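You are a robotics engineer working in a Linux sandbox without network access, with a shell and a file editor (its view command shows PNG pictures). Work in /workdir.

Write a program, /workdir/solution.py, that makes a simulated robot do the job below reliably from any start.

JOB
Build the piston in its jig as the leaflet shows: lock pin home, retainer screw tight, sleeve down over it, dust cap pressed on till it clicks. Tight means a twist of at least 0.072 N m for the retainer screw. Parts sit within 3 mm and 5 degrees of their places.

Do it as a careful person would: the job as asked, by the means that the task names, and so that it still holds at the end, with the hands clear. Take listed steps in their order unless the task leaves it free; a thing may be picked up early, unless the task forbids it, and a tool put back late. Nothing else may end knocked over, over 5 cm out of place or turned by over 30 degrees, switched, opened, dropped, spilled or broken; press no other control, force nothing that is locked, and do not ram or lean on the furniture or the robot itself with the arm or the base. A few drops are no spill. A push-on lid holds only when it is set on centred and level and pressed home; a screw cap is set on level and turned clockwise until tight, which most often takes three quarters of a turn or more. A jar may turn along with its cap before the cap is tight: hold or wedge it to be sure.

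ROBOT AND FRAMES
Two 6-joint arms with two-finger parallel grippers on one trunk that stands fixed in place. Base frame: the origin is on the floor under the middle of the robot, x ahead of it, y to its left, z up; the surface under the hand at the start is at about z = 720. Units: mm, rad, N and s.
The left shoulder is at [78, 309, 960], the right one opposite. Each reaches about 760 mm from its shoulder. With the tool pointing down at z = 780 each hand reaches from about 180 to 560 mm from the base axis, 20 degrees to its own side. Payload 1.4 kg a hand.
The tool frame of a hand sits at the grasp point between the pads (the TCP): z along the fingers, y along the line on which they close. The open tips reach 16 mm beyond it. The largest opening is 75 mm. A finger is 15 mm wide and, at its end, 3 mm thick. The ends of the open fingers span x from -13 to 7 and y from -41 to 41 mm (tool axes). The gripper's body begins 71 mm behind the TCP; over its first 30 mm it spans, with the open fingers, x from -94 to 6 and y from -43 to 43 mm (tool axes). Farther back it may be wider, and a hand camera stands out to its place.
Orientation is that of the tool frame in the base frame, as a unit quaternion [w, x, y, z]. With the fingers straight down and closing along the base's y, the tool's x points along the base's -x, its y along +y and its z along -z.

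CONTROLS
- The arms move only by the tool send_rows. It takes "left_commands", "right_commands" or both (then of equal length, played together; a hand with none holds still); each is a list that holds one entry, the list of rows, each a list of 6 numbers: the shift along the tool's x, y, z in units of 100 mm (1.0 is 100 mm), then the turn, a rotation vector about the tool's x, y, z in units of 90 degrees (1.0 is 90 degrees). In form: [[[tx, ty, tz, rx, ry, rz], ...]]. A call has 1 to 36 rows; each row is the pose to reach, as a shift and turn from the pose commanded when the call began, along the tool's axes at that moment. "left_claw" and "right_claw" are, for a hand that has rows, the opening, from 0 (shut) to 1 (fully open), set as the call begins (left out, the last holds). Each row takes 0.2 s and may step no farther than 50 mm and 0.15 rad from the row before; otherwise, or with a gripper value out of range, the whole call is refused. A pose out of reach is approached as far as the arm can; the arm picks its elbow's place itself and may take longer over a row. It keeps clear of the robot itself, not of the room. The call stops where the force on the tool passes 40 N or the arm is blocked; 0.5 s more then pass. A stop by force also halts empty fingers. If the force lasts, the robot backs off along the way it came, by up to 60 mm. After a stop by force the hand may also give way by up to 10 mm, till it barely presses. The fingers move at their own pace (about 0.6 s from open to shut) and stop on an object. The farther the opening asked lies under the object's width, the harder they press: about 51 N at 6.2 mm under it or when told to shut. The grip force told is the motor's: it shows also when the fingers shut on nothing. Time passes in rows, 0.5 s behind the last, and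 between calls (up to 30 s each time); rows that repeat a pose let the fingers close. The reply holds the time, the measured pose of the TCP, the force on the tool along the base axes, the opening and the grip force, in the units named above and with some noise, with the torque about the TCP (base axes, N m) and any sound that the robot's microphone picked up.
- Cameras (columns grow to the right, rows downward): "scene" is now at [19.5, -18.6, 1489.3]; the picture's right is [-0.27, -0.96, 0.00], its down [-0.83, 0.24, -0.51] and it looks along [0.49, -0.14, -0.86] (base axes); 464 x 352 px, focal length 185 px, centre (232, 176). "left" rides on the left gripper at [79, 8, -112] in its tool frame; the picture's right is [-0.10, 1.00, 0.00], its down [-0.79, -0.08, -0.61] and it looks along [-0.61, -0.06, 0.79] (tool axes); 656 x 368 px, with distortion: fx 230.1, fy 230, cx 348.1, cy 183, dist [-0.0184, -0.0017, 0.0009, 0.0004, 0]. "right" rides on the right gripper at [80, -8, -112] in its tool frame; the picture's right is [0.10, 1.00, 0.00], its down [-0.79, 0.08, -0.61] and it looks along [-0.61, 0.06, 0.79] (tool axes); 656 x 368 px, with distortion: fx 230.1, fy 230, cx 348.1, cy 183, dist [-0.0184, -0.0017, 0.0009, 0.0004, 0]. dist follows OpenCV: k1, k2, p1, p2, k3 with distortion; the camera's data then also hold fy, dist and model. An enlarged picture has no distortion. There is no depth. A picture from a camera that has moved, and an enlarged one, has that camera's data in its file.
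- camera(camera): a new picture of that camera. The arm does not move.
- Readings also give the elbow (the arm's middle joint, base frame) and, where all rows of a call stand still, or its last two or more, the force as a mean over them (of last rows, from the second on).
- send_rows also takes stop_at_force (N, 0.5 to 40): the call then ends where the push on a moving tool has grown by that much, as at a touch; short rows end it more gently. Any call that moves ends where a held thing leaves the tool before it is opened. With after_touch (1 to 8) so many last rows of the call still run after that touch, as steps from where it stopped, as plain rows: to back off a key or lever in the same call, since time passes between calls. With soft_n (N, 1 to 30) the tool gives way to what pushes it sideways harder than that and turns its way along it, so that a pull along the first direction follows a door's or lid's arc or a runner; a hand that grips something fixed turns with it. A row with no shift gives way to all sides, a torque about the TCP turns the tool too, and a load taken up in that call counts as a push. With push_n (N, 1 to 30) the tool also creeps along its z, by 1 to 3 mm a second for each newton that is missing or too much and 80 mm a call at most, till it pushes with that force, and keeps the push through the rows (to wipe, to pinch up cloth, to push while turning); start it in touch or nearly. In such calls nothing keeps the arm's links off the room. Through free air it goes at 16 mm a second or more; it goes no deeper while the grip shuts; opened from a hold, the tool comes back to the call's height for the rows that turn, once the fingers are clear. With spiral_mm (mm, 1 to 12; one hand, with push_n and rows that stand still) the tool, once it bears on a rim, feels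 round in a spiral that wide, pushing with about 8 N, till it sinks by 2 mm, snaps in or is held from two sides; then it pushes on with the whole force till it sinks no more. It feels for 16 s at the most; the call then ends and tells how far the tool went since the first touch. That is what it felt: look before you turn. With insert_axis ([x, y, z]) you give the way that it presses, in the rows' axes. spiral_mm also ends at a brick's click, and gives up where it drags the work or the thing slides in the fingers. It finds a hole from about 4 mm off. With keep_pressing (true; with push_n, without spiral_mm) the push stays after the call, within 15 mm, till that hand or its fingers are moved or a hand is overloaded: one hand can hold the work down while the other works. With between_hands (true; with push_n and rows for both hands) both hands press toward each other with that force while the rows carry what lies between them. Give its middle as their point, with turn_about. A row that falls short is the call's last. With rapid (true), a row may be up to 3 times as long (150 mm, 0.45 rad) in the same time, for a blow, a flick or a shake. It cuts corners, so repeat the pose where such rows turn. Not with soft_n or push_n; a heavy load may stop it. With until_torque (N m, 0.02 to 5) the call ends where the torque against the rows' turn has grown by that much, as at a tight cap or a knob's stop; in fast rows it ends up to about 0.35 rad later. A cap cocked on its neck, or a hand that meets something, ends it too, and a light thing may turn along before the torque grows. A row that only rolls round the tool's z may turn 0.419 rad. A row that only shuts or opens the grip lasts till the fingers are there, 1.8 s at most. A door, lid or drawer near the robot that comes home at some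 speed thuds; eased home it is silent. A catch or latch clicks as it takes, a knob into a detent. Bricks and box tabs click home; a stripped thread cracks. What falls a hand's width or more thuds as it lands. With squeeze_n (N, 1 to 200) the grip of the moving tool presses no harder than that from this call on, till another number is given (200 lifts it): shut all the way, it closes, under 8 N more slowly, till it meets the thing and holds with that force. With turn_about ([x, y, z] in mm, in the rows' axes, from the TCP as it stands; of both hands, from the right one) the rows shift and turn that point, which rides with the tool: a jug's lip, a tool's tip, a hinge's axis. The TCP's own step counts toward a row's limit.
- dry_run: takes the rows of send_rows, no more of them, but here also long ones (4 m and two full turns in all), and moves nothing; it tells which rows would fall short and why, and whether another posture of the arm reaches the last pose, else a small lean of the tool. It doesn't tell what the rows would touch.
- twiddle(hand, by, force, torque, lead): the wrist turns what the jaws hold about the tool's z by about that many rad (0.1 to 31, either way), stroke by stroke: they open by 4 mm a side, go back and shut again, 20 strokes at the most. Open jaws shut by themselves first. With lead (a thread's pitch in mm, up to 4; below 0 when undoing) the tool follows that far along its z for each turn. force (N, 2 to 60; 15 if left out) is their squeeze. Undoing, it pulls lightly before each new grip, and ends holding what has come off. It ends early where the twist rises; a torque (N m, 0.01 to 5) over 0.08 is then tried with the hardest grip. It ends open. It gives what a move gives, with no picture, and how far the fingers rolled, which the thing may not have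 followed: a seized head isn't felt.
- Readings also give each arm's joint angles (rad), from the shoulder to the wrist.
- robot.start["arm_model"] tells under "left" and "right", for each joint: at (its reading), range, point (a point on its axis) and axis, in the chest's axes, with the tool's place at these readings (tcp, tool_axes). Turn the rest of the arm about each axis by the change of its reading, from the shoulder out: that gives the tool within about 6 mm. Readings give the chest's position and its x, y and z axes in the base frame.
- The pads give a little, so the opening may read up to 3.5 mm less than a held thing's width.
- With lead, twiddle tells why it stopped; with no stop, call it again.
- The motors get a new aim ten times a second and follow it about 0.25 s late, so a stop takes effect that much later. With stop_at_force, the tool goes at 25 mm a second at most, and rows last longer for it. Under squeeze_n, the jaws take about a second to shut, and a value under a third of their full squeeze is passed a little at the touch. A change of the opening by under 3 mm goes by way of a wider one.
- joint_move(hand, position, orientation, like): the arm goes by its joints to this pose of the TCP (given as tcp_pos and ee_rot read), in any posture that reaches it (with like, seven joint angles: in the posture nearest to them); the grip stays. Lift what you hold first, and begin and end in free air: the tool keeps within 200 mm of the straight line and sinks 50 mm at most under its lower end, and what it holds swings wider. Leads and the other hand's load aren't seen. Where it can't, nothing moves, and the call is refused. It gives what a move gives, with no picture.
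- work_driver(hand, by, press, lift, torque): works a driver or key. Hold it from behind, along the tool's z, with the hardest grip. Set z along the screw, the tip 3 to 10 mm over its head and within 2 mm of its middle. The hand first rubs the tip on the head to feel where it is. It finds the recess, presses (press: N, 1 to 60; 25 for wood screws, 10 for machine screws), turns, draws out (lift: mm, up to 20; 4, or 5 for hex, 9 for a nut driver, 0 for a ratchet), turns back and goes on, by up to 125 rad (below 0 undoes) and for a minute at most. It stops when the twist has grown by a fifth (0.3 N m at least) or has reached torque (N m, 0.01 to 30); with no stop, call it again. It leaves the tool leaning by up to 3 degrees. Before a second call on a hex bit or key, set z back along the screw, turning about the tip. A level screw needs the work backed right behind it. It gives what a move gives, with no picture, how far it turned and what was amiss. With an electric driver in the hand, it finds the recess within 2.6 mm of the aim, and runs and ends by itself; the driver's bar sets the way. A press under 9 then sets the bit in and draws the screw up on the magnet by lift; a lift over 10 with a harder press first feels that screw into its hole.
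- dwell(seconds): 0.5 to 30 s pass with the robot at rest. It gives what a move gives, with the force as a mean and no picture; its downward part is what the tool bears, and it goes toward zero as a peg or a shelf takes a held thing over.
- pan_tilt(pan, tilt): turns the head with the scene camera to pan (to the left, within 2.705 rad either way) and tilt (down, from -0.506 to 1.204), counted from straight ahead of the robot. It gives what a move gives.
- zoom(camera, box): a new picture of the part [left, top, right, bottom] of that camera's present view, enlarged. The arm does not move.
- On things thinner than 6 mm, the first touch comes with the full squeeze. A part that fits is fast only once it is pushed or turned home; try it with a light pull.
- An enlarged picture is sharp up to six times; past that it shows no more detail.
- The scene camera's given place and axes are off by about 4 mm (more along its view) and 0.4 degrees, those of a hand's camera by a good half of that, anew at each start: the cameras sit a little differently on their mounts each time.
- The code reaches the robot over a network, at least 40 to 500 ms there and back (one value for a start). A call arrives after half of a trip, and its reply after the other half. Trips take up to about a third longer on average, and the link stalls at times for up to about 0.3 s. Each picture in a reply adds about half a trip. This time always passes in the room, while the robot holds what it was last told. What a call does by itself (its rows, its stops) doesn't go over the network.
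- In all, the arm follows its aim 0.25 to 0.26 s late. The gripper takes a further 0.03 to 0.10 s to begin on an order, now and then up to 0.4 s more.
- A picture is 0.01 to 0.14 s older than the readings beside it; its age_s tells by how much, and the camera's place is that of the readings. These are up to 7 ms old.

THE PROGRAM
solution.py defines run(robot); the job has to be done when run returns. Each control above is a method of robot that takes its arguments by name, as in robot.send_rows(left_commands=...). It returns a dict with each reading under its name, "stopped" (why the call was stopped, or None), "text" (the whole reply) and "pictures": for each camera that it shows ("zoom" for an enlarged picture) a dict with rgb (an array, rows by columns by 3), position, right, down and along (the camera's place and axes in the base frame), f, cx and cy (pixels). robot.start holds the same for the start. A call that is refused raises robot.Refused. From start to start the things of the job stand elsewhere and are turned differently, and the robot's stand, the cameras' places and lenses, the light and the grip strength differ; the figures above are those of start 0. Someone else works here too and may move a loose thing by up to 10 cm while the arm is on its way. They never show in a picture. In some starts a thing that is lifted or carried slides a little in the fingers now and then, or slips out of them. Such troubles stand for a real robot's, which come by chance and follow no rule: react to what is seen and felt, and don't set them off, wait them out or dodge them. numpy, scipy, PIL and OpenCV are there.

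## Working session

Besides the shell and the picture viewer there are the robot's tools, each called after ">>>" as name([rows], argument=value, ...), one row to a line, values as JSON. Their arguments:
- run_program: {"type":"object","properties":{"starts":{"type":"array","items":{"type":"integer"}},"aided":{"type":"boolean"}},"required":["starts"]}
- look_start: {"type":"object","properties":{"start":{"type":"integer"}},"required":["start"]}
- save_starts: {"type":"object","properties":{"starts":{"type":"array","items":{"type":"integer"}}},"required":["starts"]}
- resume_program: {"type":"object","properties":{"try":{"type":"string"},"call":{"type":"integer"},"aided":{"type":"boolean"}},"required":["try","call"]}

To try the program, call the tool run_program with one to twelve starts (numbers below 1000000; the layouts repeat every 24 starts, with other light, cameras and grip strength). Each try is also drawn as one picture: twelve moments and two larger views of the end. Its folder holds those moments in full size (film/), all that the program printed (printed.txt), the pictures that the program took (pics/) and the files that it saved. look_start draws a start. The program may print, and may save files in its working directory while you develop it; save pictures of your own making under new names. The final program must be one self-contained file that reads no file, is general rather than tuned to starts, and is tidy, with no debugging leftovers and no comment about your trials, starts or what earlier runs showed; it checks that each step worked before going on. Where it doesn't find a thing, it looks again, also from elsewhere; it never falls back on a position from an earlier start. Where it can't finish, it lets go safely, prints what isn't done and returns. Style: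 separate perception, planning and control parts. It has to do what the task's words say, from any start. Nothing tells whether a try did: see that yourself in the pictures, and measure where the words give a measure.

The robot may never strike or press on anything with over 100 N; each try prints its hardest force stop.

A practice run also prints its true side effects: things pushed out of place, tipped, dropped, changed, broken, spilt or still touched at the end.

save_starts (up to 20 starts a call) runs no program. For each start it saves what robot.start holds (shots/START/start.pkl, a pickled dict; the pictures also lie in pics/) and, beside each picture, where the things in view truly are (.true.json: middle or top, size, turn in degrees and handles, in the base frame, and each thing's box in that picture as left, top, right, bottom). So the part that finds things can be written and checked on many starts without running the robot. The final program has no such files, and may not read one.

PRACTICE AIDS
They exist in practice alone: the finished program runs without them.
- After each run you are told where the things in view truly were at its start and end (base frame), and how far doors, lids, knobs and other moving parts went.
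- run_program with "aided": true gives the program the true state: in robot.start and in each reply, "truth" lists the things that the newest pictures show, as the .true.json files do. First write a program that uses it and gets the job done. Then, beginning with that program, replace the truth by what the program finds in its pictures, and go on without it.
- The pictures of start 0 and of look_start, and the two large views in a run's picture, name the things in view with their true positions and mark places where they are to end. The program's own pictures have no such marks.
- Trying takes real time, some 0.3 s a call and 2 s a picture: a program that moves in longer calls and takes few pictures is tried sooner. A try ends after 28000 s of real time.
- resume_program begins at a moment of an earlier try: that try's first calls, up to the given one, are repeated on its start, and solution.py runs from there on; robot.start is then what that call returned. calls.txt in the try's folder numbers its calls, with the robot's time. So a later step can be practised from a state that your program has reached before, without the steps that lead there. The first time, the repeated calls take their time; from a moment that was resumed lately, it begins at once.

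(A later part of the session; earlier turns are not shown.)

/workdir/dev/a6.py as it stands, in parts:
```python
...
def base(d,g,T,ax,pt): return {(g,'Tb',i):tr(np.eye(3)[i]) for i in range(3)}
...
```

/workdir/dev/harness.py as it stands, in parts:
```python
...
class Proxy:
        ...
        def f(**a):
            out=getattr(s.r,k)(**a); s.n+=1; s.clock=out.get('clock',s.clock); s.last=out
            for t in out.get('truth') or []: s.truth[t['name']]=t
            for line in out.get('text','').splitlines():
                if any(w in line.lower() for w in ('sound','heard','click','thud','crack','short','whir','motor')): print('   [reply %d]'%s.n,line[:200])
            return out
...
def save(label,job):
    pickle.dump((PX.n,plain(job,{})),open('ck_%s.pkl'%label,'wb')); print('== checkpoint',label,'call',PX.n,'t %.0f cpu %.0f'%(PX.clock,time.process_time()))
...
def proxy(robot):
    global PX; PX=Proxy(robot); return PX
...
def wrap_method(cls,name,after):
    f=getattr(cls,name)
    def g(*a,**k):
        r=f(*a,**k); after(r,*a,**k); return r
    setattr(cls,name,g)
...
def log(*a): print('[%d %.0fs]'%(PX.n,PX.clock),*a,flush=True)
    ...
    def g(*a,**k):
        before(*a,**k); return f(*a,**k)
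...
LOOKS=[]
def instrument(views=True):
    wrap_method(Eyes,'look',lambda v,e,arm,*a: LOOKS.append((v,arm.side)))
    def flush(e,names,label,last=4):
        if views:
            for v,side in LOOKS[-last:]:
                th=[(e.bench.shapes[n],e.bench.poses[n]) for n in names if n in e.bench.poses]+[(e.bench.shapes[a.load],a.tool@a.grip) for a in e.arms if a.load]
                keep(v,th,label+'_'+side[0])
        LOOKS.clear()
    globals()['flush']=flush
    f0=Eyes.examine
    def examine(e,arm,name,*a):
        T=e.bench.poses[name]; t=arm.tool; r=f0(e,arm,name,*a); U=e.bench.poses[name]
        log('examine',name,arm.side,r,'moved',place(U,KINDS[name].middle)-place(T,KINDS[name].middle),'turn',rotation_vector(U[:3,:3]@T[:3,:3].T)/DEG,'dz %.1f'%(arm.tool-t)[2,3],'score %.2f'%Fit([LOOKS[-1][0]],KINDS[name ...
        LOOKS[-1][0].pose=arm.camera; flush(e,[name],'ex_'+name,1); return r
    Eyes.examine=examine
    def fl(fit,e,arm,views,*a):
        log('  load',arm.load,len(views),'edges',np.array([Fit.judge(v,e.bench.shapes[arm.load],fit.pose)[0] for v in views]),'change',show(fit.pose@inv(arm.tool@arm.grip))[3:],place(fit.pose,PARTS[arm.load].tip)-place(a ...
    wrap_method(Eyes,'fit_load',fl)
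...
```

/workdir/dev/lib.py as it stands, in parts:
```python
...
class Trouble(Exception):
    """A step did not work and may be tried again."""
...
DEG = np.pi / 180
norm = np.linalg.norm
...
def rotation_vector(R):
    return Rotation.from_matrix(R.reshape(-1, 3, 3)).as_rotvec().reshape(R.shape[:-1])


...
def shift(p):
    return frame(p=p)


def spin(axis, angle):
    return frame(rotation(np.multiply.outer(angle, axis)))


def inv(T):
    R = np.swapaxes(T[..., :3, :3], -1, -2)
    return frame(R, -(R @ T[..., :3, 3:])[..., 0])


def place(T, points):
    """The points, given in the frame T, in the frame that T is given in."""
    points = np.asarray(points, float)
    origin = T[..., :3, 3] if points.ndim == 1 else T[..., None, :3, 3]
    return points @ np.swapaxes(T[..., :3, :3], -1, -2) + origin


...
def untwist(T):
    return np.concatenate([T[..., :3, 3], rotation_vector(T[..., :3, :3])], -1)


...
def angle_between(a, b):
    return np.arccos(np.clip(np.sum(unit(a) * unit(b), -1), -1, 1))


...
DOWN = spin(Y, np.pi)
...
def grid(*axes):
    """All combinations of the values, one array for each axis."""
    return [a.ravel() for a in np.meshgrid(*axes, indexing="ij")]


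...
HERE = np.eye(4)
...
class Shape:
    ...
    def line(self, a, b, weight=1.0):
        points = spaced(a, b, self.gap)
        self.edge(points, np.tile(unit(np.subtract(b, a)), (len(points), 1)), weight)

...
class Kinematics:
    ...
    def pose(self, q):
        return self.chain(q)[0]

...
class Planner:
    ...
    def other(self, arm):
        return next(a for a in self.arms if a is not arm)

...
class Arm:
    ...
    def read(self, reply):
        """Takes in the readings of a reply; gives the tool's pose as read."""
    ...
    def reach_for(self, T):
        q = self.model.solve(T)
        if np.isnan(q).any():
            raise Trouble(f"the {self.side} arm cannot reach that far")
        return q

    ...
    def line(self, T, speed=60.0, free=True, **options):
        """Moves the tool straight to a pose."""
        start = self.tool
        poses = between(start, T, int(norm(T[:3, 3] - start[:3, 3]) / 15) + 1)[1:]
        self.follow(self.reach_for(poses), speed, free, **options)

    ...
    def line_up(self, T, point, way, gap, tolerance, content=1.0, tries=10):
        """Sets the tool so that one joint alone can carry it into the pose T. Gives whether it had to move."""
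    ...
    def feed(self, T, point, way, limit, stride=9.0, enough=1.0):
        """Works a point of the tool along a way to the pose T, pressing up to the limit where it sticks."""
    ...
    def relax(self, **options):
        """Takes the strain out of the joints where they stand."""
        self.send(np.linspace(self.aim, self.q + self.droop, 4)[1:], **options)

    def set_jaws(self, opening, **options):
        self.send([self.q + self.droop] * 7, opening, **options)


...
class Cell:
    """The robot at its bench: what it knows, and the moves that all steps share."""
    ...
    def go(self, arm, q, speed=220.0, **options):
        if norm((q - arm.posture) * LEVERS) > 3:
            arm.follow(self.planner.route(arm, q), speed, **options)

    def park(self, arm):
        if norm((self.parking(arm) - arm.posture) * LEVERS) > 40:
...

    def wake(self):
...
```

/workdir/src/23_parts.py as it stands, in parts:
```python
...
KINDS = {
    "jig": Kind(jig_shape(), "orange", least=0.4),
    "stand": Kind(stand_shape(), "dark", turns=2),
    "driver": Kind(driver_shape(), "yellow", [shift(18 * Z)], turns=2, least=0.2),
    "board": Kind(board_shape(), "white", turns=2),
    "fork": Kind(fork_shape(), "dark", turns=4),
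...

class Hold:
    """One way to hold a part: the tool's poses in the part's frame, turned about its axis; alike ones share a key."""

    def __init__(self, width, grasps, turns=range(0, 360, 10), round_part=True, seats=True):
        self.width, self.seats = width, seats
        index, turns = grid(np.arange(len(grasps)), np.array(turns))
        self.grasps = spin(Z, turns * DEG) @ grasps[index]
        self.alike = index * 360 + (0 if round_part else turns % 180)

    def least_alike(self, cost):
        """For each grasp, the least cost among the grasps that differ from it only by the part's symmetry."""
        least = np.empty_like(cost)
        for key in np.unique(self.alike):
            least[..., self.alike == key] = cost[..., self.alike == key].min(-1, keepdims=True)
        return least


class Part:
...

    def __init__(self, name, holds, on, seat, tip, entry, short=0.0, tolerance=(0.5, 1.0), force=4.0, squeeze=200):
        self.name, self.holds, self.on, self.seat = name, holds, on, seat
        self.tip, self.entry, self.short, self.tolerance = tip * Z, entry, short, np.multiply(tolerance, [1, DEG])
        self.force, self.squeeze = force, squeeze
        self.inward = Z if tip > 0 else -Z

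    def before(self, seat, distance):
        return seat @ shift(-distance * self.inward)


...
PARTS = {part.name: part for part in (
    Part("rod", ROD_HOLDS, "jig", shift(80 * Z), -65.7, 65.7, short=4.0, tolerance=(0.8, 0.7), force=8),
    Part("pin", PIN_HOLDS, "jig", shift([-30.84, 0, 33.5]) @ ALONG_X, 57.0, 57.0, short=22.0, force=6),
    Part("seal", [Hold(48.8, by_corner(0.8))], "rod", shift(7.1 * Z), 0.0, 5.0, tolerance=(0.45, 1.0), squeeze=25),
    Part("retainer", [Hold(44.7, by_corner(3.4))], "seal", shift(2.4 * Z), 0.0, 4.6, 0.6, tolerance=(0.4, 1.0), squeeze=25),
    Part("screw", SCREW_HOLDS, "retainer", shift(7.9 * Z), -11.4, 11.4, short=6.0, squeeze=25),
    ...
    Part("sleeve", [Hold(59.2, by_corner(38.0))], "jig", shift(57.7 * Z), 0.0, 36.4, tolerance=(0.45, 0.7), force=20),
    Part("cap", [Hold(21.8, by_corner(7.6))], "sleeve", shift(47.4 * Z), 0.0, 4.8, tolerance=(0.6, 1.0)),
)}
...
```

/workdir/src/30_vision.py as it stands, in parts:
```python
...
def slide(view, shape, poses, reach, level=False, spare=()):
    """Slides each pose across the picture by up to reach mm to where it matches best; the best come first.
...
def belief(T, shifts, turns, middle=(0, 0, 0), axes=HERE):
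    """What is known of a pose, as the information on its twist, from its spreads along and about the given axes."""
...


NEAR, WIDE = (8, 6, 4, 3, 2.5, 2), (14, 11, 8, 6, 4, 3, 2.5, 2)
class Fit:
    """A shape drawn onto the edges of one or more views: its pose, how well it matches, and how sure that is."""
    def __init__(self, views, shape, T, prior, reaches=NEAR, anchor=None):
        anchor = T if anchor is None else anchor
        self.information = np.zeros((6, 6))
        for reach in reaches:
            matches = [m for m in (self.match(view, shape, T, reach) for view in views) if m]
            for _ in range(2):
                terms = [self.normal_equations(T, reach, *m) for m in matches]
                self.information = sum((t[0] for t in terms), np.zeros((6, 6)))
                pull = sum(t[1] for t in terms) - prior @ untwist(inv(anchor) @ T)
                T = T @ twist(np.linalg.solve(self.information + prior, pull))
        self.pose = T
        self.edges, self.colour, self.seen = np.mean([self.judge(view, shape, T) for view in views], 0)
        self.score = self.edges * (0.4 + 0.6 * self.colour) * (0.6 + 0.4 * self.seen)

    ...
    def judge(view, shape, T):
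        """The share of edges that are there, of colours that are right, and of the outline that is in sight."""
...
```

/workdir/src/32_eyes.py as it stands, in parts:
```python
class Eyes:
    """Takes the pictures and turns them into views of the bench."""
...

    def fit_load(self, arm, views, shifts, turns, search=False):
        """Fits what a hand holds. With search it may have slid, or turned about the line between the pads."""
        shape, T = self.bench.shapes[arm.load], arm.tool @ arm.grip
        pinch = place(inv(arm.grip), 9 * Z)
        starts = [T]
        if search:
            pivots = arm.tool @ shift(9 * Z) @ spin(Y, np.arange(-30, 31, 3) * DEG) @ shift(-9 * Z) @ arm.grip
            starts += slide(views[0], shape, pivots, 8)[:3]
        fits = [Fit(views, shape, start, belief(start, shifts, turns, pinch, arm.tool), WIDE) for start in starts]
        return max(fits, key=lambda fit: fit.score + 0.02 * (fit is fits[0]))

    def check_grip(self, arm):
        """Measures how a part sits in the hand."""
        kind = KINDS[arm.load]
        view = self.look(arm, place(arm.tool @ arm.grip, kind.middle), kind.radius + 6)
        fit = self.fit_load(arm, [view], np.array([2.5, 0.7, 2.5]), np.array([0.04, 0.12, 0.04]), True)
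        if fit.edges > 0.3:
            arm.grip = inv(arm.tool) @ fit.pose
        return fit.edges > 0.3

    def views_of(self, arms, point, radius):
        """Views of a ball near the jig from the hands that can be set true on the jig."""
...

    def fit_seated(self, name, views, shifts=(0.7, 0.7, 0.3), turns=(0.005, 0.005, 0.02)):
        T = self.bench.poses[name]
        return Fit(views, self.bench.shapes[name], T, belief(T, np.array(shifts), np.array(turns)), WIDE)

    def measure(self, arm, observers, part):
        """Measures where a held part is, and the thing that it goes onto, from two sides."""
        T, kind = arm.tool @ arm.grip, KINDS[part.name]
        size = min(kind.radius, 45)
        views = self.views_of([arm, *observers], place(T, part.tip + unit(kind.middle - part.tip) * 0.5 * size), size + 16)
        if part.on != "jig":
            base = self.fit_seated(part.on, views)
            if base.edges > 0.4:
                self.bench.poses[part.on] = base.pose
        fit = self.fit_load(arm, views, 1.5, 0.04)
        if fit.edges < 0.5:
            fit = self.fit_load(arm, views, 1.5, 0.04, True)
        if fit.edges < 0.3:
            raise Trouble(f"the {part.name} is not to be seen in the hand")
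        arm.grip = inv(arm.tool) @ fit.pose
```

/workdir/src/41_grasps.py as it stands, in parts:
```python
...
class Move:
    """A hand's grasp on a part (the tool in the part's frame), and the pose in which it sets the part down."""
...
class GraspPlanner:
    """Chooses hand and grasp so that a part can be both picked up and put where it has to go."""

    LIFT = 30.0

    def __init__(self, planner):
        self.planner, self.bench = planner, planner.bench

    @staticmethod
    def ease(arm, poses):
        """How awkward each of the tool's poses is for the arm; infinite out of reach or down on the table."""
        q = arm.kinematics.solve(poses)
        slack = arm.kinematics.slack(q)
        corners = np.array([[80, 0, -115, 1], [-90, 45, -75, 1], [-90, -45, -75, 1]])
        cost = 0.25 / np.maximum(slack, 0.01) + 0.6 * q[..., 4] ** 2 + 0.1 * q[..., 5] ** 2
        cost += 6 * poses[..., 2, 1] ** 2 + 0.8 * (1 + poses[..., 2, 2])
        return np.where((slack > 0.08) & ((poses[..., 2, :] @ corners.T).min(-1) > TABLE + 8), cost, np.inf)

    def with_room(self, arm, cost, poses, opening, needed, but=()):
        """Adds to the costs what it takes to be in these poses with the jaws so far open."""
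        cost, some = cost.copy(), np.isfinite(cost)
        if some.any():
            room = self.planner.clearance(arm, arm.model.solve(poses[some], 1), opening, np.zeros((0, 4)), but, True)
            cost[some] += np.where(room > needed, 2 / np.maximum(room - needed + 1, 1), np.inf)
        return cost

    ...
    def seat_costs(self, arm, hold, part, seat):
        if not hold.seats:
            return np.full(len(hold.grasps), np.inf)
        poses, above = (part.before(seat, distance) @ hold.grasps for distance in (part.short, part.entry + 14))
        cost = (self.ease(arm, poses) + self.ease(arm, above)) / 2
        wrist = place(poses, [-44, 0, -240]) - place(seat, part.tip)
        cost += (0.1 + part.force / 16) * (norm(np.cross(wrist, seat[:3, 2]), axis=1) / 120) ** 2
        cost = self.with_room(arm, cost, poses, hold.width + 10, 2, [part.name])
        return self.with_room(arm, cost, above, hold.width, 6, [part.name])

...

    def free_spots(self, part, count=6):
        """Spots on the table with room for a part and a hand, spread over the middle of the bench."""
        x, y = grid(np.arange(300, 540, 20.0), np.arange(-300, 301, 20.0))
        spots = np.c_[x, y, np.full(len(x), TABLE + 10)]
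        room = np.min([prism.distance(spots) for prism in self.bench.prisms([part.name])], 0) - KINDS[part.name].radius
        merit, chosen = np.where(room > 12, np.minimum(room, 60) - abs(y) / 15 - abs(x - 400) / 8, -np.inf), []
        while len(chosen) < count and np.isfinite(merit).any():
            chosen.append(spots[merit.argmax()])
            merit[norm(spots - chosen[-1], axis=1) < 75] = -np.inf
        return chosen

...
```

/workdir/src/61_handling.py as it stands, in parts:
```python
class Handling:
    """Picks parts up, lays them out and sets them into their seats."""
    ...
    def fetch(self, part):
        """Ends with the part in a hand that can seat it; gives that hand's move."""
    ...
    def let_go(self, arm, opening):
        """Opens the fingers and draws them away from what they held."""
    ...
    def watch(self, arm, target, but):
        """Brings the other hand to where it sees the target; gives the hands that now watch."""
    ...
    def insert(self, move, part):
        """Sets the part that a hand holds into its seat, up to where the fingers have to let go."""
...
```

View /tmp/a.png

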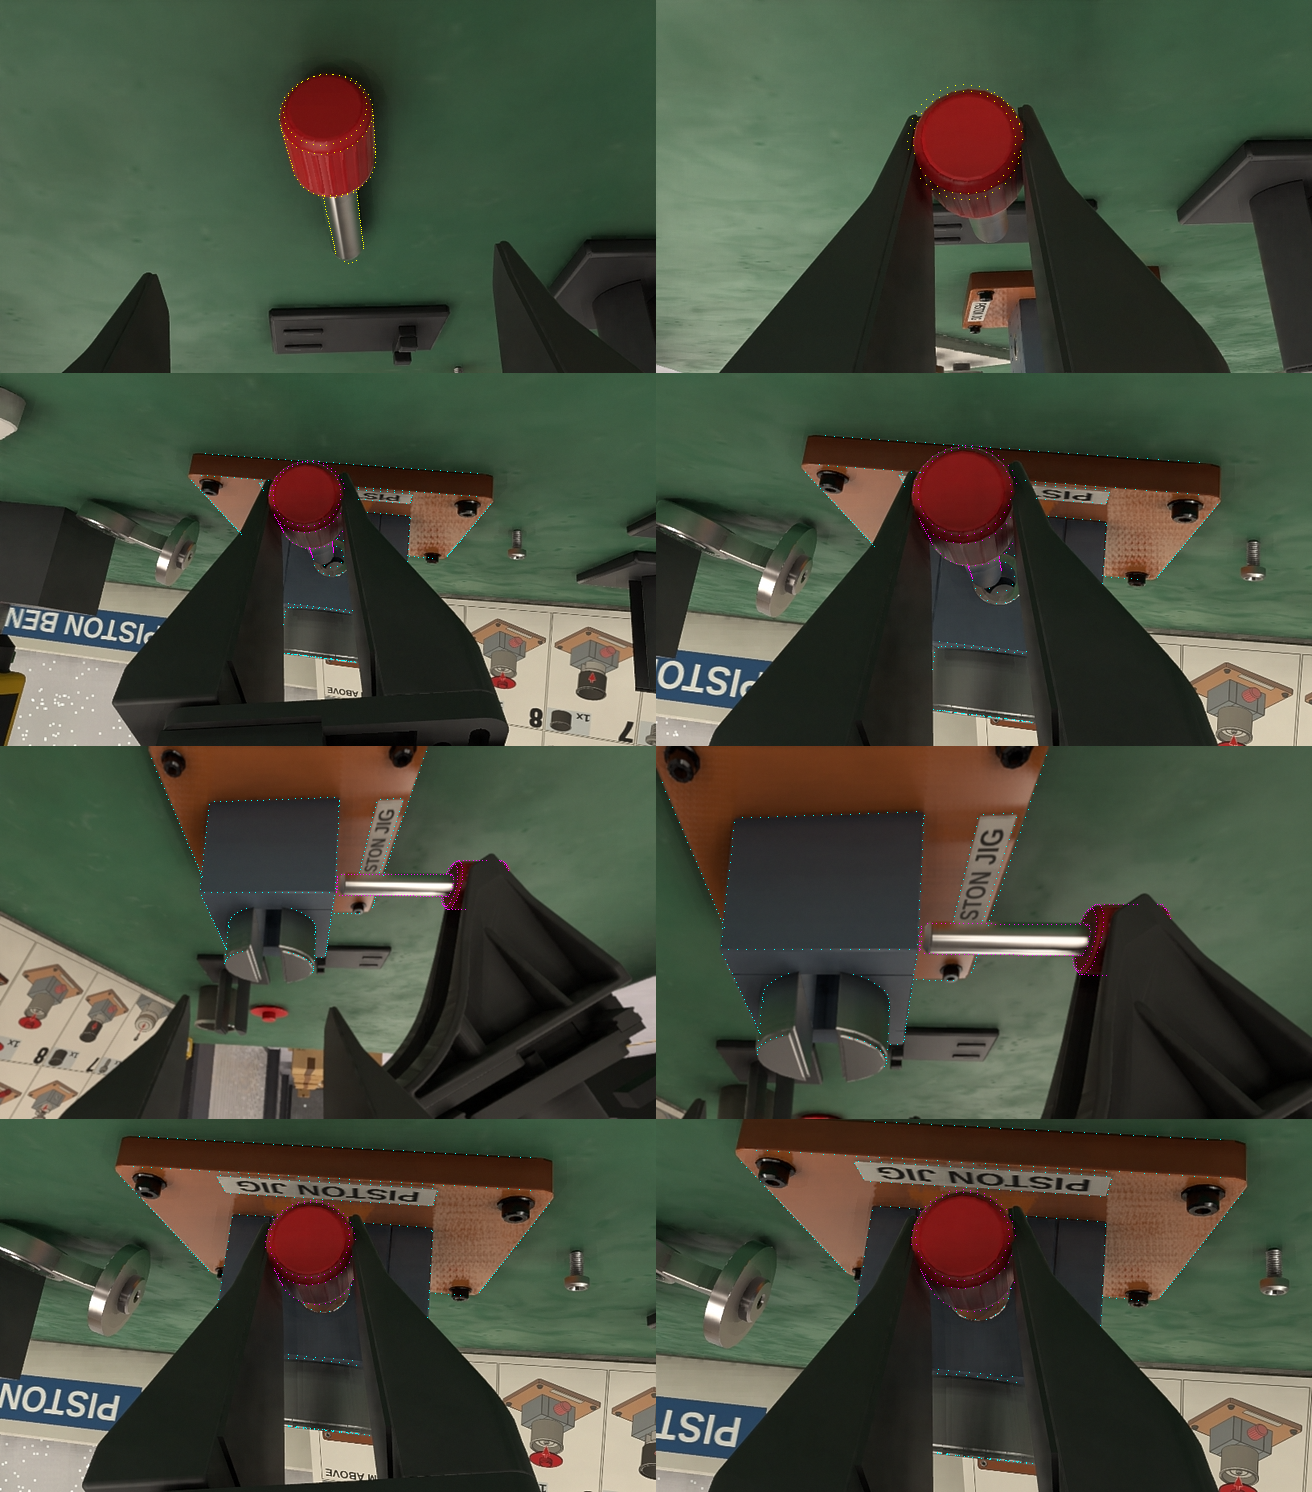

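```bash
cd /workdir; python3 - <<'E'
p='src/32_eyes.py'; s=open(p).read()
a=s.index("    def fit_load("); b=s.index("    def check_grip(")
s=s[:a]+'''    def fit_load(self, arm, views, shifts, turns):
        """Fits what a hand holds; it may have slid, or turned about the line between the pads."""
        shape, T = self.bench.shapes[arm.load], arm.tool @ arm.grip
        pinch = place(inv(arm.grip), 9 * Z)

        def fit_from(start):
            return Fit(views, shape, start, belief(start, shifts, turns, pinch, arm.tool), WIDE)

        def merit(fit):
            return fit.score - 0.4 / len(views) ** 2 * angle_between(fit.pose[:3, 2], T[:3, 2])

        fits = [fit_from(T)]
        if fits[0].worst < 0.42:
            pivots = arm.tool @ shift(9 * Z) @ spin(Y, np.arange(-30, 31, 3) * DEG) @ shift(-9 * Z) @ arm.grip
            fits += [fit_from(start) for view in views for start in slide(view, shape, pivots, 8)[:3]]
        return max(fits, key=merit)

'''+s[b:]
s=s.replace("np.array([0.04, 0.12, 0.04]), True)","np.array([0.04, 0.08, 0.04]))")
s=s.replace('''        if fit.edges < 0.5:
            fit = self.fit_load(arm, views, 1.5, 0.04, True)
''','')
s=s.replace('''    def fit_seated(self, name, views, shifts=(0.7, 0.7, 0.3), turns=(0.005, 0.005, 0.02)):
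        T = self.bench.poses[name]
        return Fit(views, self.bench.shapes[name], T, belief(T, np.array(shifts), np.array(turns)), WIDE)
''','''    def fit_seated(self, name, views):
        """Refines the place of a part that is known to sit level in its seat."""
        T = self.bench.poses[name]
        fit = Fit(views, self.bench.shapes[name], T, belief(T, np.array([0.5, 0.5, 0.15]), np.array([0.002, 0.002, 0.01])))
        if fit.edges > 0.4:
            self.bench.poses[name] = fit.pose
        return fit

    def inspect(self, arms, part, seat):
        """Measures a part that was let go at or near its seat; gives its twist from there, or None if it is not there."""
        kind, T = KINDS[part.name], self.bench.poses[part.name]
        views = self.views_of(arms, place(T, part.shown), min(kind.radius, 35) + 10)
        starts = [T, seat] + [start for view in views for start in slide(view, kind.shape, T[None], 8)]
        fit = max((Fit(views, kind.shape, start, belief(start, 1.5, 0.03), WIDE) for start in starts), key=lambda f: f.score)
        if fit.score < 0.22:
            return None
        self.bench.poses[part.name] = fit.pose
        return untwist(inv(seat) @ fit.pose)
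''')
s=s.replace('''            base = self.fit_seated(part.on, views)
            if base.edges > 0.4:
                self.bench.poses[part.on] = base.pose
''','''            self.fit_seated(part.on, views)
''')
open(p,'w').write(s)

p='src/30_vision.py'; s=open(p).read()
s=s.replace('''        self.edges, self.colour, self.seen = np.mean([self.judge(view, shape, T) for view in views], 0)
''','''        verdicts = np.array([self.judge(view, shape, T) for view in views])
        (self.edges, self.colour, self.seen), self.worst = verdicts.mean(0), verdicts[:, 0].min()
''')
open(p,'w').write(s)

p='src/23_parts.py'; s=open(p).read()
s=s.replace('''class Hold:''','''def by_tips(height, facing):
    """Poses of shut fingers whose foremost corner bears on the middle of a thing's end."""
    tilt, roll = grid(np.arange(0, 61, 10) * DEG, np.arange(0, 360, 30) * DEG)
    turned = spin(Y, tilt) @ spin(Z, roll)
    corners = np.array(list(itertools.product((-5.3, 6.1), (-2, 2), [16])))
    weights = np.exp(2 * place(turned, corners)[..., 2])
    return shift(height * Z) @ facing @ turned @ shift(-weights @ corners / weights.sum(1, keepdims=True))


class Hold:''')
s=s.replace("force=4.0, squeeze=200):","force=4.0, squeeze=200,\n                 back=None):")
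s=s.replace('''        self.inward = Z if tip > 0 else -Z
''','''        self.inward = Z if tip > 0 else -Z
        self.shown = (back or 0.0) * Z
        self.push = back and Hold(0.0, by_tips(back, HERE if tip > 0 else DOWN), range(0, 360, 20))
''')
s=s.replace("short=22.0, force=6)","short=22.0, force=6, back=-23.3)").replace("tolerance=(0.6, 1.0))","tolerance=(0.6, 1.0), back=19.0)")
open(p,'w').write(s)

p='src/41_grasps.py'; s=open(p).read()
s=s.replace('''    def free_spots(''','''    def choose_push(self, part, seat):
        """The hand, and the pose of its shut fingers on the part, that push it home with the least strain on the wrist."""
        moves, now = [], self.bench.poses[part.name]
        poses = seat @ part.push.grasps
        for arm in self.planner.arms:
            cost = self.ease(arm, poses, 1.0) + 2 * self.leverage(poses, seat) ** 2
            cost[cost > np.sort(cost)[150]] = np.inf
            cost = self.with_room(arm, cost, poses, 0, 6, [part.name])
            cost = self.with_room(arm, cost, part.before(now, 3) @ part.push.grasps, 0, 2)
            cost = self.with_room(arm, cost, part.before(now, 12) @ part.push.grasps, 0, 6)
            moves.append(Move(arm, part.push, 0, part.push.grasps[cost.argmin()], seat, cost.min()))
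        move = min(moves, key=lambda move: move.cost)
        if not np.isfinite(move.cost):
            raise Trouble(f"no hand can push the {part.name}")
        return move

    def free_spots(''')
s=s.replace('''        wrist = place(poses, [-44, 0, -240]) - place(seat, part.tip)
        cost += (0.1 + part.force / 16) * (norm(np.cross(wrist, seat[:3, 2]), axis=1) / 120) ** 2
''','''        cost += (0.1 + part.force / 16) * self.leverage(poses, seat) ** 2
''')
s=s.replace('''    def with_room(''','''    @staticmethod
    def leverage(poses, seat):
        """How far the soft wrist stands beside the axis of a seat, in units of half the hand's length."""
        return norm(place(inv(seat) @ poses, [-44, 0, -240])[:, :2], axis=1) / 120

    def with_room(''')
s=s.replace("def ease(arm, poses):","def ease(arm, poses, level=6.0):").replace("cost += 6 * poses[..., 2, 1] ** 2","cost += level * poses[..., 2, 1] ** 2")
open(p,'w').write(s)

p='src/61_handling.py'; s=open(p).read()
s+='''
    def push(self, part, seat, limit):
        """Pushes a part home with shut fingers. Gives the hands that see it."""
        now = self.bench.poses[part.name]
        seat = now @ shift(part.inward * (part.inward @ place(inv(now), seat[:3, 3])))
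        move = self.cell.grasps.choose_push(part, seat)
        arm, way, tips = move.arm, seat[:3, :3] @ part.inward, place(inv(move.grasp), part.shown)
        self.cell.park(self.planner.other(arm))
        arm.set_jaws(0, squeeze_n=25)
        self.cell.go(arm, arm.reach_for(part.before(now, 12) @ move.grasp), 150)
        arm.line_up(now @ move.grasp, tips, way, 8, (1.2, 2 * DEG))
        arm.feed(part.before(seat, -3) @ move.grasp, tips, way, limit, 6.0)
        arm.relax()
        arm.line(part.before(seat, 25) @ move.grasp, 40, False)
        return [arm, *self.watch(arm, place(seat, part.shown / 2), [part.name])]
'''
open(p,'w').write(s)

p='dev/harness.py'; s=open(p).read()
a=s.index("    f0=Eyes.examine"); b=s.index("    def fl(")
s=s[:a]+'''    f0=Eyes.examine; s0=settle_on; SC=[]
    def so(*a,**k):
        r=s0(*a,**k); SC.append(round(r.score,2) if r else None); return r
    globals()['settle_on']=so
    def examine(e,arm,name,*a):
        T=e.bench.poses[name]; t=arm.tool; SC.clear(); r=f0(e,arm,name,*a); U=e.bench.poses[name]
        log('examine',name,arm.side,r,'moved',place(U,KINDS[name].middle)-place(T,KINDS[name].middle),'turn',rotation_vector(U[:3,:3]@T[:3,:3].T)/DEG,'dz %.1f'%(arm.tool-t)[2,3],'scores',np.array(SC))
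        LOOKS[-1][0].pose=arm.camera; flush(e,[name],'ex_'+name,1); return r
    Eyes.examine=examine
    def ins(r,e,arms,part,seat):
        log('inspect',part.name,None if r is None else r*np.repeat([1,1/DEG],3),'edges',np.array([Fit.judge(v,KINDS[part.name].shape,e.bench.poses[part.name])[0] for v,_ in LOOKS[-3::2]])); flush(e,['jig',part.name],'done_'+part.name)
    wrap_method(Eyes,'inspect',ins)
    wrap_method(GraspPlanner,'choose_push',lambda m,g,part,seat: log('push',m.arm.side,'cost %.1f'%m.cost,'z',(seat@m.grasp)[:3,2],'y',(seat@m.grasp)[:3,1],'lever',g.leverage((seat@m.grasp)[None],seat)))
'''+s[b:]
open(p,'w').write(s)
E
cat > dev/e2.py <<'E'
def build(c,h,n):
    p=PARTS[n]; m=h.fetch(p); save('has_'+n,c); obs=h.insert(m,p); save('in_'+n,c)
    if n=='screw': return
    h.let_go(m.arm,m.hold.width+10); arms=[m.arm]+obs
    c.eyes.inspect(arms,p,m.goal)
    if p.push: save('set_'+n,c); arms=h.push(p,m.goal,15); c.eyes.inspect(arms,p,m.goal)
    save(n,c)
def run(robot):
    c=Cell(proxy(robot)); instrument(); c.wake(); save('woken',c); h=Handling(c)
    for n in ('rod','pin','seal','retainer','screw'): build(c,h,n)
E
python3 build.py dev/harness.py dev/e2.py
```

```text
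2141 lines
```

>>> run_program(starts=[0])

```text
start 0: the program crashed; ended at 1350 s after 658 calls; force stops 0; side effects: pis retainer is still touched; picture: runs/022_start0/film.png
truly, at the start (base frame, mm): piston rod middle [392.0, -110.0, 741.0], turned 134.0 degrees; lock pin middle [450.0, 129.0, 729.0], turned -172.0 degrees; cup seal middle [421.0, -346.0, 745.0], turned -57.0 degrees; cup retainer middle [465.0, -413.0, 745.0], turned -57.0 degrees; flanged sleeve middle [620.0, 140.0, 746.0], turned -94.0 degrees; retainer screw middle [528.0, -54.0, 728.0], turned 20.0 degrees; dust cap middle [557.0, 221.0, 730.0], turned 96.0 degrees; white seal board middle [435.0, -367.0, 733.0], turned -57.0 degrees; electric cross screwdriver middle [599.0, -400.0, 879.0], turned -90.0 degrees; way bar (green end pushed in: it drives in; red: o middle [594.0, -400.0, 828.0], slid to 5.0 (shut -5.0, open 5.0); piston fork middle [580.0, 50.0, 758.0], turned -90.0 degrees
truly, at the end (base frame, mm): piston rod middle [521.0, -150.0, 773.0], turned 90.0 degrees; lock pin middle [505.0, -150.0, 753.0], turned -90.0 degrees; cup seal middle [521.0, -151.0, 810.0], turned -13.0 degrees; cup retainer middle [529.0, -148.0, 832.0], turned -17.0 degrees; flanged sleeve middle [620.0, 140.0, 746.0], turned -94.0 degrees; retainer screw middle [528.0, -54.0, 728.0], turned 20.0 degrees; dust cap middle [557.0, 221.0, 730.0], turned 96.0 degrees; piston fork middle [580.0, 50.0, 758.0], turned -90.0 degrees; way bar (green end pushed in: it drives in; red: o middle [594.0, -400.0, 828.0], slid to 5.0 (shut -5.0, open 5.0); white seal board middle [435.0, -367.0, 733.0], turned -57.0 degrees; electric cross screwdriver middle [599.0, -400.0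, 879.0], turned -90.0 degrees; electric cross screwdriver shaft middle [600.0, -400.0, 775.0], turned to -0.0 degrees (shut 0.0, open 360.0); leaflet middle [845.0, 31.0, 853.0], turned -77.0 degrees
truly, parts that move: way bar (green end pushed in: it drives in; red: o slides from -5 (shut) to 5 (open) mm: 5 at the start, 5 to 5 on the way, 5 at the end; electric cross screwdriver shaft turns from 0 (shut) to 360 (open) degrees: -0 at the start, -0 to -0 on the way, -0 at the end
1274s]   reg left 0.73 [ 0.13 -0.12  0.08 -0.02 -0.02 -0.01]
[623 1274s]   seated seal edges [0.59 0.43] at [ 1.22 -0.34 87.15] axis [ 1.29 -0.56 57.28]
[623 1274s]   load retainer 2 edges [0.68 0.45] change [ 0.58 -0.17 -0.01] [ 0.51  0.32 -0.43] w 43.1
[623 1274s] measure retainer tip [ 1.88 -0.79  7.94] axis [-0.04 -0.03] spin -0.0
[633 1302s] line_up True lead 1 miss [-0.8  -0.86  0.6  -0.01 -0.02  0.39]
[634 1302s]   reg right 0.73 [ 0.23 -1.04 -0.18 -0.11 -0.02 -0.05]
[636 1302s]   reg left 0.73 [ 0.07 -0.08 -0.07 -0.   -0.02 -0.01]
[637 1302s]   seated seal edges [0.64 0.37] at [ 1.54 -0.26 87.17] axis [ 1.29 -0.56 57.28]
[637 1302s]   load retainer 2 edges [0.7  0.52] change [-0.48 -0.16  0.  ] [ 0.08 -0.08  0.01] w 43.1
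[637 1302s] measure retainer tip [1.49 0.3  6.82] axis [-0.3   0.54] spin -0.4
[644 1322s] line_up True lead 1 miss [-0.82 -0.45  0.64  0.6   1.06  0.29]
[645 1322s]   reg right 0.75 [-0.2   0.16 -0.02 -0.01  0.02 -0.05]
[647 1322s]   reg left 0.73 [ 0.09 -0.06 -0.03 -0.01 -0.01 -0.  ]
[648 1322s]   seated seal edges [0.6  0.43] at [ 1.33 -0.24 87.21] axis [ 1.29 -0.57 57.28]
[648 1322s]   load retainer 2 edges [0.71 0.53] change [ 0.02  0.05 -0.  ] [-0.    0.02 -0.01] w 43.1
[648 1322s] measure retainer tip [ 1.37 -0.79  6.71] axis [-0.85  1.27] spin -0.3
[654 1340s] line_up True lead 1 miss [-0.43 -0.55  0.38  0.49  1.14 -0.41]
[655 1342s] advance (1.5,) off [1.55 0.72 6.1 ] rot [-0.37 -1.5   0.41]
[656 1344s] advance (4,) off [1.79 0.23 6.1 ] rot [-0.43 -1.51  0.38]
[657 1346s]   lean F 0.0 off [ 0.19  0.22 -2.19] rot [-0.09  0.04 -0.15] read [-4.7 -1.8  0.2]
[658 1350s]   lean F 1.0 off [7.27 5.99 9.13] rot [ 1.   -1.9   0.09] read [ 2.3  0.9 -0.9]
[658 1350s] feed True left -10.0
Traceback (most recent call last):
  File "solution.py", line 2141, in run
    for n in ('rod','pin','seal','retainer','screw'): build(c,h,n)
                                                      ~~~~~^^^^^^^
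  File "solution.py", line 2133, in build
    p=PARTS[n]; m=h.fetch(p); save('has_'+n,c); obs=h.insert(m,p); save('in_'+n,c)
                                                    ~~~~~~~~^^^^^
  File "solution.py", line 2000, in insert
    raise Trouble(f"the {part.name} does not go in")
<run_path>.Trouble: the retainer does not go in
```

```bash
cd /workdir; grep -v -E "reg |load |seated" runs/022_start0/printed.txt | cut -c1-140 | head -150
```

```text
== checkpoint woken call 47 t 160 cpu 42
[47 160s] choose rod right hold 0 seat cost 4.5 spare 17 tilt -46 slope 3 | tilt 40 slope 0
[49 167s] examine rod right True moved [-1.33 -0.76  0.  ] turn [-0.62  1.93 -0.15] dz 1.4 scores [0.51 0.51 0.24 0.3  0.29]
[50 173s] line r off [-0.94 -2.04 -0.72] rot [-0.13  0.1  -0.35]
[51 176s] line r off [0.23 0.28 0.04] rot [-0.16  0.26  0.07]
[52 178s] line_up True lead 1 miss [-0.06  0.08  0.22  0.07 -0.11  0.  ]
[53 180s] advance () off [2.05 2.84 3.48] rot [ 0.74 -0.48 -0.07]
[54 183s] advance () off [2.22 2.71 3.23] rot [ 0.45 -0.29 -0.12]
[55 185s] advance () off [2.37 2.84 3.03] rot [ 0.1  -0.1  -0.11]
[56 187s] jaws r 0 -> 45.4
[57 190s] line r off [-0.94 -1.69 -8.18] rot [-0.82  0.51 -0.07]
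== checkpoint has_rod call 58 t 190 cpu 49
[64 213s] measure rod tip [ 0.35 -8.22 69.78] axis [1.05 1.99] spin 178.4
[65 221s] line r off [ 0.48 -0.39 -4.8 ] rot [-0.12  0.34  0.14]
[68 229s] line_up True lead 1 miss [-0.26  0.32  0.29  0.06  0.15 -0.2 ]
[72 229s] measure rod tip [ 2.2  -0.25 67.97] axis [-0.38 -0.17] spin 179.9
[78 247s] line_up True lead 1 miss [ 0.83 -0.58 -0.25 -0.05 -0.42  0.14]
[82 247s] measure rod tip [ 2.    0.74 69.09] axis [-0.78 -0.36] spin -179.6
[82 247s] line_up False lead 1 miss [-0.71 -0.65  0.25 -0.41  0.41 -0.56]
[83 252s] advance (1.5,) off [ 1.06 -0.07  2.21] rot [ 0.25 -0.27  0.31]
[84 254s] advance (4,) off [1.49 0.8  0.58] rot [ 0.28 -0.25  0.36]
[85 256s]   lean F 0.0 off [1.64 0.67 8.33] rot [ 0.43 -0.06 -0.7 ] read [ 2.9 -0.2  6.2]
[86 259s]   lean F 1.0 off [1.4  1.05 1.88] rot [ 0.29  0.03 -0.44] read [-3.2  0.4  1.4]
[87 263s]   lean F 2.5 off [ 1.24 -0.57  1.53] rot [ 0.03 -0.02 -0.6 ] read [1.2 1.1 5.7]
[88 266s]   lean F 4.7 off [ 0.95 -0.92  1.45] rot [-0.19  0.1  -0.78] read [1.5 0.8 7.2]
[89 270s]   lean F 8.0 off [ 1.2  -2.85  1.28] rot [-0.61  0.17 -1.06] read [ 0.4  1.1 10.7]
[89 270s] feed False left 55.8
[94 271s] measure rod tip [ 1.78  1.11 60.65] axis [ 0.74 -0.2 ] spin 178.6
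[95 280s]   lean F 0.0 off [-0.5  -0.76 -3.96] rot [ 0.02  0.65 -0.07] read [ 0.4  0.3 -1.9]
[96 282s]   lean F 0.0 off [-1.31  0.36 -4.89] rot [-0.02  0.61  0.11] read [ 4.5  0.1 -0.5]
[97 285s]   lean F 1.0 off [-2.62  6.64  0.53] rot [ 1.94  1.07 -0.72] read [-1.   0.3 -2.3]
[98 287s]   lean F 0.0 off [-4.12 -0.15 -3.41] rot [-0.09  0.94 -0.07] read [-1.6  0.9 -2.3]
[99 291s]   lean F 1.0 off [3.36 8.36 3.9 ] rot [ 2.15 -0.27 -0.3 ] read [ 2.9  1.  -1.6]
[99 291s] feed True left -3.5
[103 291s] measure rod tip [ 4.75  8.24 72.34] axis [-0.74 -2.18] spin 179.5
[104 295s] line r off [-0.52  0.14 -0.46] rot [-0.07  0.24 -0.31]
[104 295s] line_up True lead 1 miss [ 0.81 -0.07 -0.04  0.1  -0.35  0.44]
[108 295s] measure rod tip [ 0.66 -1.02 68.16] axis [0.02 0.26] spin 179.5
[109 300s] line_up True lead 1 miss [ 0.13 -0.12 -1.03  0.4   0.21  0.2 ]
[113 300s] measure rod tip [ 2.36 -0.54 69.07] axis [-0.54  0.33] spin 179.4
[113 300s] line_up False lead 1 miss [-1.15  0.95  0.31  0.57  0.07  0.91]
[114 304s] advance (1.5,) off [ 0.69 -1.08  1.75] rot [-0.41  0.01 -0.58]
[115 306s]   lean F 0.0 off [ 1.34 -1.62  7.3 ] rot [ 0.   -0.11 -0.55] read [ 1.3 -0.3  3.9]
[116 310s]   lean F 1.0 off [ 0.85 -0.71  2.01] rot [ 0.06 -0.1  -0.39] read [ 2.4 -0.6  4.4]
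[117 313s]   lean F 2.5 off [ 0.67 -1.82  1.32] rot [-0.23 -0.14 -0.34] read [2.7 0.  6.7]
[118 317s]   lean F 4.7 off [ 0.93 -2.47  1.53] rot [-0.5  -0.06 -0.58] read [-0.2  1.2  7.4]
[119 320s]   lean F 8.0 off [ 0.93 -3.95  1.46] rot [-0.71 -0.03 -0.89] read [ 1.9  1.  12.8]
[119 320s] feed False left 56.1
[124 322s] measure rod tip [ 2.18 -0.47 61.33] axis [-0.08  0.12] spin 179.4
[125 326s]   lean F 0.0 off [-1.73 -1.29 -1.73] rot [-0.22  0.56 -0.1 ] read [ 1.3 -0.2 -1.4]
[126 328s]   lean F 0.0 off [-1.61 -1.28 -1.97] rot [-0.21  0.48 -0.06] read [ 1.  -0.2 -1.4]
[126 328s] feed True left 1.0
[130 328s] measure rod tip [-0.6  -1.   67.94] axis [0.3  0.03] spin -179.9
[131 332s] line_up True lead 1 miss [-0.78  0.51 -0.38  0.05 -0.21 -0.3 ]
[135 332s] measure rod tip [ 4.43 -0.96 70.43] axis [-0.54 -0.06] spin -179.8
[136 339s] line_up True lead 1 miss [-0.02  0.13 -0.05  0.19 -0.55 -0.65]
[140 339s] measure rod tip [ 2.22  0.21 67.74] axis [-0.33  0.33] spin -179.4
[144 351s] line_up True lead 1 miss [-0.67 -0.19 -0.63  0.6  -0.02 -0.53]
[148 351s] measure rod tip [ 3.27  0.95 71.21] axis [-0.47  0.11] spin -179.9
[148 351s] line_up False lead 1 miss [-1.57 -0.82 -0.22  0.26 -0.03 -0.13]
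[149 355s] advance (1.5,) off [1.78 0.55 0.63] rot [-0.22  0.38  0.1 ]
[150 357s]   lean F 0.0 off [1.02 0.53 7.61] rot [ 0.37 -0.08 -0.43] read [ 3.3 -0.7  0.5]
[151 360s]   lean F 1.0 off [0.69 1.99 2.99] rot [ 0.33 -0.2  -0.15] read [ 1.2 -0.5  2.5]
[152 364s]   lean F 2.5 off [ 1.17 -0.55  1.24] rot [ 0.09 -0.13 -0.52] read [0.1 0.2 5. ]
[153 368s]   lean F 4.7 off [0.38 0.27 1.72] rot [-0.22 -0.14 -0.31] read [-0.3  0.   6.2]
[154 371s]   lean F 8.0 off [ 0.87 -1.86  1.16] rot [-0.51 -0.   -0.72] read [-1.5  1.4 10.5]
[155 375s]   lean F 4.8 off [0.42 0.64 8.73] rot [-0.07  0.04 -1.21] read [ 0.1 -0.3 12.1]
[156 378s]   lean F 8.0 off [ 0.78 -2.15  1.47] rot [-0.48  0.17 -1.3 ] read [-3.2  2.1  8.8]
[156 378s] feed False left 55.2
[161 380s] measure rod tip [ 2.11  0.29 60.37] axis [ 0.46 -0.63] spin 178.3
[162 384s]   lean F 0.0 off [ 0.1  -0.37 -4.46] rot [-0.33  0.09 -0.09] read [ 0.  -0.3 -2. ]
[163 386s]   lean F 0.0 off [-4.29 -1.39 -3.42] rot [-0.31  1.01 -0.05] read [ 0.4  0.2 -1.9]
[164 388s]   lean F 0.0 off [-1.35  0.96 -2.62] rot [-0.01  0.31  0.11] read [ 0.8  0.6 -1. ]
[165 391s]   lean F 1.0 off [-0.42  8.16  1.9 ] rot [ 2.04  0.5  -0.41] read [ 1.6 -0.1 -1.5]
[165 391s] feed True left -2.3
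[169 391s] measure rod tip [ 0.15  9.32 70.74] axis [ 0.33 -1.75] spin 179.9
[170 395s] line r off [-0.76  1.48 -4.09] rot [-0.26  0.3   0.09]
[172 400s] line_up True lead 1 miss [-0.06  0.78 -0.5   0.25  0.39  0.13]
[176 400s] measure rod tip [ 3.28 -1.27 69.17] axis [-0.9   0.04] spin 179.7
[178 407s] line_up True lead 1 miss [ 0.33 -0.51  0.6   0.25  0.37 -0.08]
[182 407s] measure rod tip [ 1.82  0.3  66.64] axis [-1.09  0.07] spin -179.3
[186 419s] line_up True lead 1 miss [-0.58 -0.45 -0.1   0.15  0.58  0.09]
[190 419s] measure rod tip [ 2.17  1.11 69.72] axis [-0.59 -0.3 ] spin 179.5
[190 419s] line_up False lead 1 miss [-0.72 -1.07  0.07 -0.33  0.14  0.72]
[191 427s] advance (1.5,) off [1.85 0.38 0.13] rot [ 0.17  0.04 -0.53]
[192 429s]   lean F 0.0 off [1.18 0.84 8.75] rot [ 0.17 -0.06 -0.44] read [ 0.9 -0.6  5.6]
[193 433s]   lean F 1.0 off [ 1.57 -0.28  1.75] rot [ 0.13 -0.01 -0.48] read [-2.7  0.9  3.4]
[194 436s]   lean F 2.5 off [1.02 0.08 1.48] rot [-0.11  0.13 -0.62] read [-2.2 -0.2  4.9]
[195 440s]   lean F 4.7 off [ 1.6  -2.74  1.23] rot [-0.33  0.14 -1.  ] read [0.1 2.  6. ]
[196 443s]   lean F 8.0 off [ 0.89 -1.81  1.11] rot [-0.7   0.29 -1.01] read [-2.4 -0.1 10.4]
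[197 447s]   lean F 4.8 off [ 1.31 -1.78  7.79] rot [-0.1   0.67 -2.25] read [-1.3  0.8 10.6]
[198 450s]   lean F 8.0 off [ 0.57 -2.07  0.59] rot [-0.59  0.52 -1.59] read [-1.1  2.   9.2]
[199 454s]   lean F 4.8 off [ 1.12 -2.26  8.65] rot [-0.35  0.6  -2.09] read [-0.8  0.1 10.4]
[200 458s]   lean F 8.0 off [ 0.26 -2.53  0.73] rot [-0.73  0.67 -1.97] read [ 0.4  1.  10.3]
[201 461s]   lean F 4.8 off [ 1.22 -2.76  7.91] rot [-0.23  0.62 -2.29] read [-0.1  0.7 10.3]
[202 465s]   lean F 8.0 off [ 0.34 -2.33  0.75] rot [-0.65  0.75 -2.05] read [-0.9  1.5  9.9]
[203 468s]   lean F 4.8 off [ 0.95 -2.61  7.53] rot [-0.39  0.8  -2.35] read [-2.1  0.9  9. ]
[204 472s]   lean F 8.0 off [ 0.07 -2.78  0.97] rot [-0.69  0.74 -2.07] read [ 0.3  0.4 11.8]
[205 475s]   lean F 4.8 off [ 0.72 -3.08  7.6 ] rot [-0.51  0.73 -2.34] read [-0.7  0.6 10.5]
[206 479s]   lean F 8.0 off [ 0.08 -3.61  0.87] rot [-0.78  0.81 -2.13] read [-1.1  2.9  9.4]
[207 482s]   lean F 4.8 off [ 0.7  -2.39  8.7 ] rot [-0.52  0.73 -2.11] read [-1.9  0.   8.3]
[208 486s]   lean F 8.0 off [ 0.28 -4.02  1.06] rot [-0.83  0.79 -2.14] read [-1.6  1.5  9.5]
[209 490s]   lean F 4.8 off [ 1.22 -4.18  8.56] rot [-0.62  0.74 -2.26] read [-3.6  0.5  9.5]
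[210 493s]   lean F 8.0 off [-0.16 -3.5   0.58] rot [-1.09  0.88 -2.  ] read [-4.   0.4  9.6]
[211 497s]   lean F 4.8 off [ 0.92 -4.14  8.22] rot [-0.43  0.76 -2.17] read [-2.4  0.4  8.6]
[212 500s]   lean F 8.0 off [-0.08 -3.21  1.58] rot [-1.17  0.89 -1.84] read [-3.3  1.2 10.1]
[212 500s] feed False left 39.2
[217 502s] measure rod tip [-0.12  0.14 44.51] axis [1.63 0.8 ] spin -179.3
[218 506s]   lean F 0.0 off [-1.26  2.12 -3.57] rot [0.03 0.47 0.18] read [ 4.2  0.8 -1.5]
[219 508s]   lean F 0.0 off [-1.06  1.76 -3.51] rot [0.02 0.4  0.2 ] read [-0.8  0.  -2.6]
[220 509s]   lean F 0.0 off [-1.34  1.54 -4.47] rot [-0.01  0.46  0.2 ] read [ 0.7  0.1 -2.1]
[221 511s]   lean F 0.0 off [-1.55  1.19 -7.1 ] rot [-0.01  0.56  0.14] read [ 0.5  0.  -2.7]
[222 515s]   lean F 1.0 off [ 1.69 10.41  4.12] rot [ 2.29 -0.25 -0.22] read [ 4.4  0.3 -1.6]
[223 517s]   lean F 0.0 off [-2.9  -0.46 -3.33] rot [-0.41  0.7  -0.09] read [-3.6  0.5 -1.4]
[224 520s]   lean F 1.0 off [2.61 9.45 3.84] rot [ 2.09 -0.49  0.42] read [ 0.4  0.5 -1.2]
[224 520s] feed True left -3.5
[228 520s] measure rod tip [ 4.16  8.68 73.49] axis [-0.44 -2.43] spin -178.0
[229 524s] line r off [ 1.83  0.14 -2.61] rot [-0.05  0.31  0.  ]
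[232 532s] line_up True lead 1 miss [-0.39  0.65 -0.11 -0.11  0.09  0.36]
[236 532s] measure rod tip [ 2.75  0.13 68.44] axis [-0.59 -0.14] spin 179.8
[244 555s] line_up True lead 1 miss [-0.15  0.49  0.09 -0.03  0.44  0.29]
[248 555s] measure rod tip [ 1.52  0.21 67.37] axis [-0.83 -0.03] spin 180.0
[248 555s] line_up False lead 1 miss [-0.67 -0.06  0.79  0.06  0.49  0.06]
[249 559s] advance (1.5,) off [-1.28 -0.69 -3.8 ] rot [-0.18  0.23 -0.07]
[250 561s]   lean F 0.0 off [ 0.07 -0.83 -2.18] rot [ 0.03  0.24 -0.15] read [0.9 0.4 0.2]
[251 563s]   lean F 0.0 off [ 0.22 -0.05 -3.04] rot [ 0.03  0.2  -0.07] read [0.1 0.2 0.8]
[252 565s]   lean F 0.0 off [-0.05 -0.3  -1.25] rot [-0.09  0.35 -0.05] read [-0.1 -0.2  0.6]
[253 567s]   lean F 0.0 off [-0.21 -0.36 -1.4 ] rot [-0.08  0.35 -0.05] read [-0.1 -0.2  0.6]
[254 569s]   lean F 0.0 off [-0.05 -0.21  2.01] rot [-0.04  0.25 -0.05] read [ 0.  -1.5  2.4]
[255 571s]   lean F 0.0 off [-0.23  0.33  3.99] rot [ 0.24  0.41 -0.44] read [ 0.2 -0.9  3.5]
[256 574s]   lean F 1.0 off [-0.62  0.19  1.62] rot [ 0.22  0.42 -0.47] read [ 1.4 -1.3  7.3]
[257 578s]   lean F 2.5 off [-1.25 -0.31  1.36] rot [ 0.02  0.6  -0.68] read [ 0.6 -0.8 10.1]
[258 582s]   lean F 4.7 off [-1.26 -1.3   1.86] rot [-0.2   0.56 -0.64] read [ 1.5 -0.5  9.7]
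[259 585s]   lean F 8.0 off [-1.5  -2.9   1.56] rot [-0.54  0.5  -0.53] read [ 1.7  0.9 13. ]
[259 585s] feed False left 1.4
[264 586s] measure rod tip [ 0.75 -0.05  6.85] axis [0.12 0.19] spin 179.7
== checkpoint in_rod call 264 t 586 cpu 91
[266 592s] jaws r 57.1 -> 56.6
[267 595s] line r off [ 2.1  -0.67  4.35] rot [ 0.08 -0.48 -0.02]
[271 595s] inspect rod [-0.34 -0.34  0.01 -0.23  0.04  0.  ] edges [0.54 0.57]
== checkpoint rod call 271 t 595 cpu 92
[271 595s] choose pin left hold 0 seat cost 4.5 spare 17 tilt 29 slope 0 | tilt 37 slope 10
[274 608s] examine pin left True moved [ 3.68 -1.55  0.  ] turn [-0.31  0.03  5.06] dz 2.0 scores [0.47 0.35]
[275 610s] line l off [ 2.03  0.68 -0.97] rot [ 0.1  -0.21  0.35]
[276 613s] line l off [1.79 1.24 0.85] rot [ 0.16 -0.57 -0.15]
[279 620s] line_up True lead 1 miss [ 0.81  0.06  0.05 -0.21 -0.06  0.26]
[280 622s] advance () off [-1.19 -1.13 -1.09] rot [ 0.24 -0.05 -0.52]
[281 625s] jaws l 0 -> 20.6
[282 627s] line l off [ 0.12  0.42 -3.1 ] rot [0.1  0.42 0.09]
== checkpoint has_pin call 283 t 627 cpu 94
```

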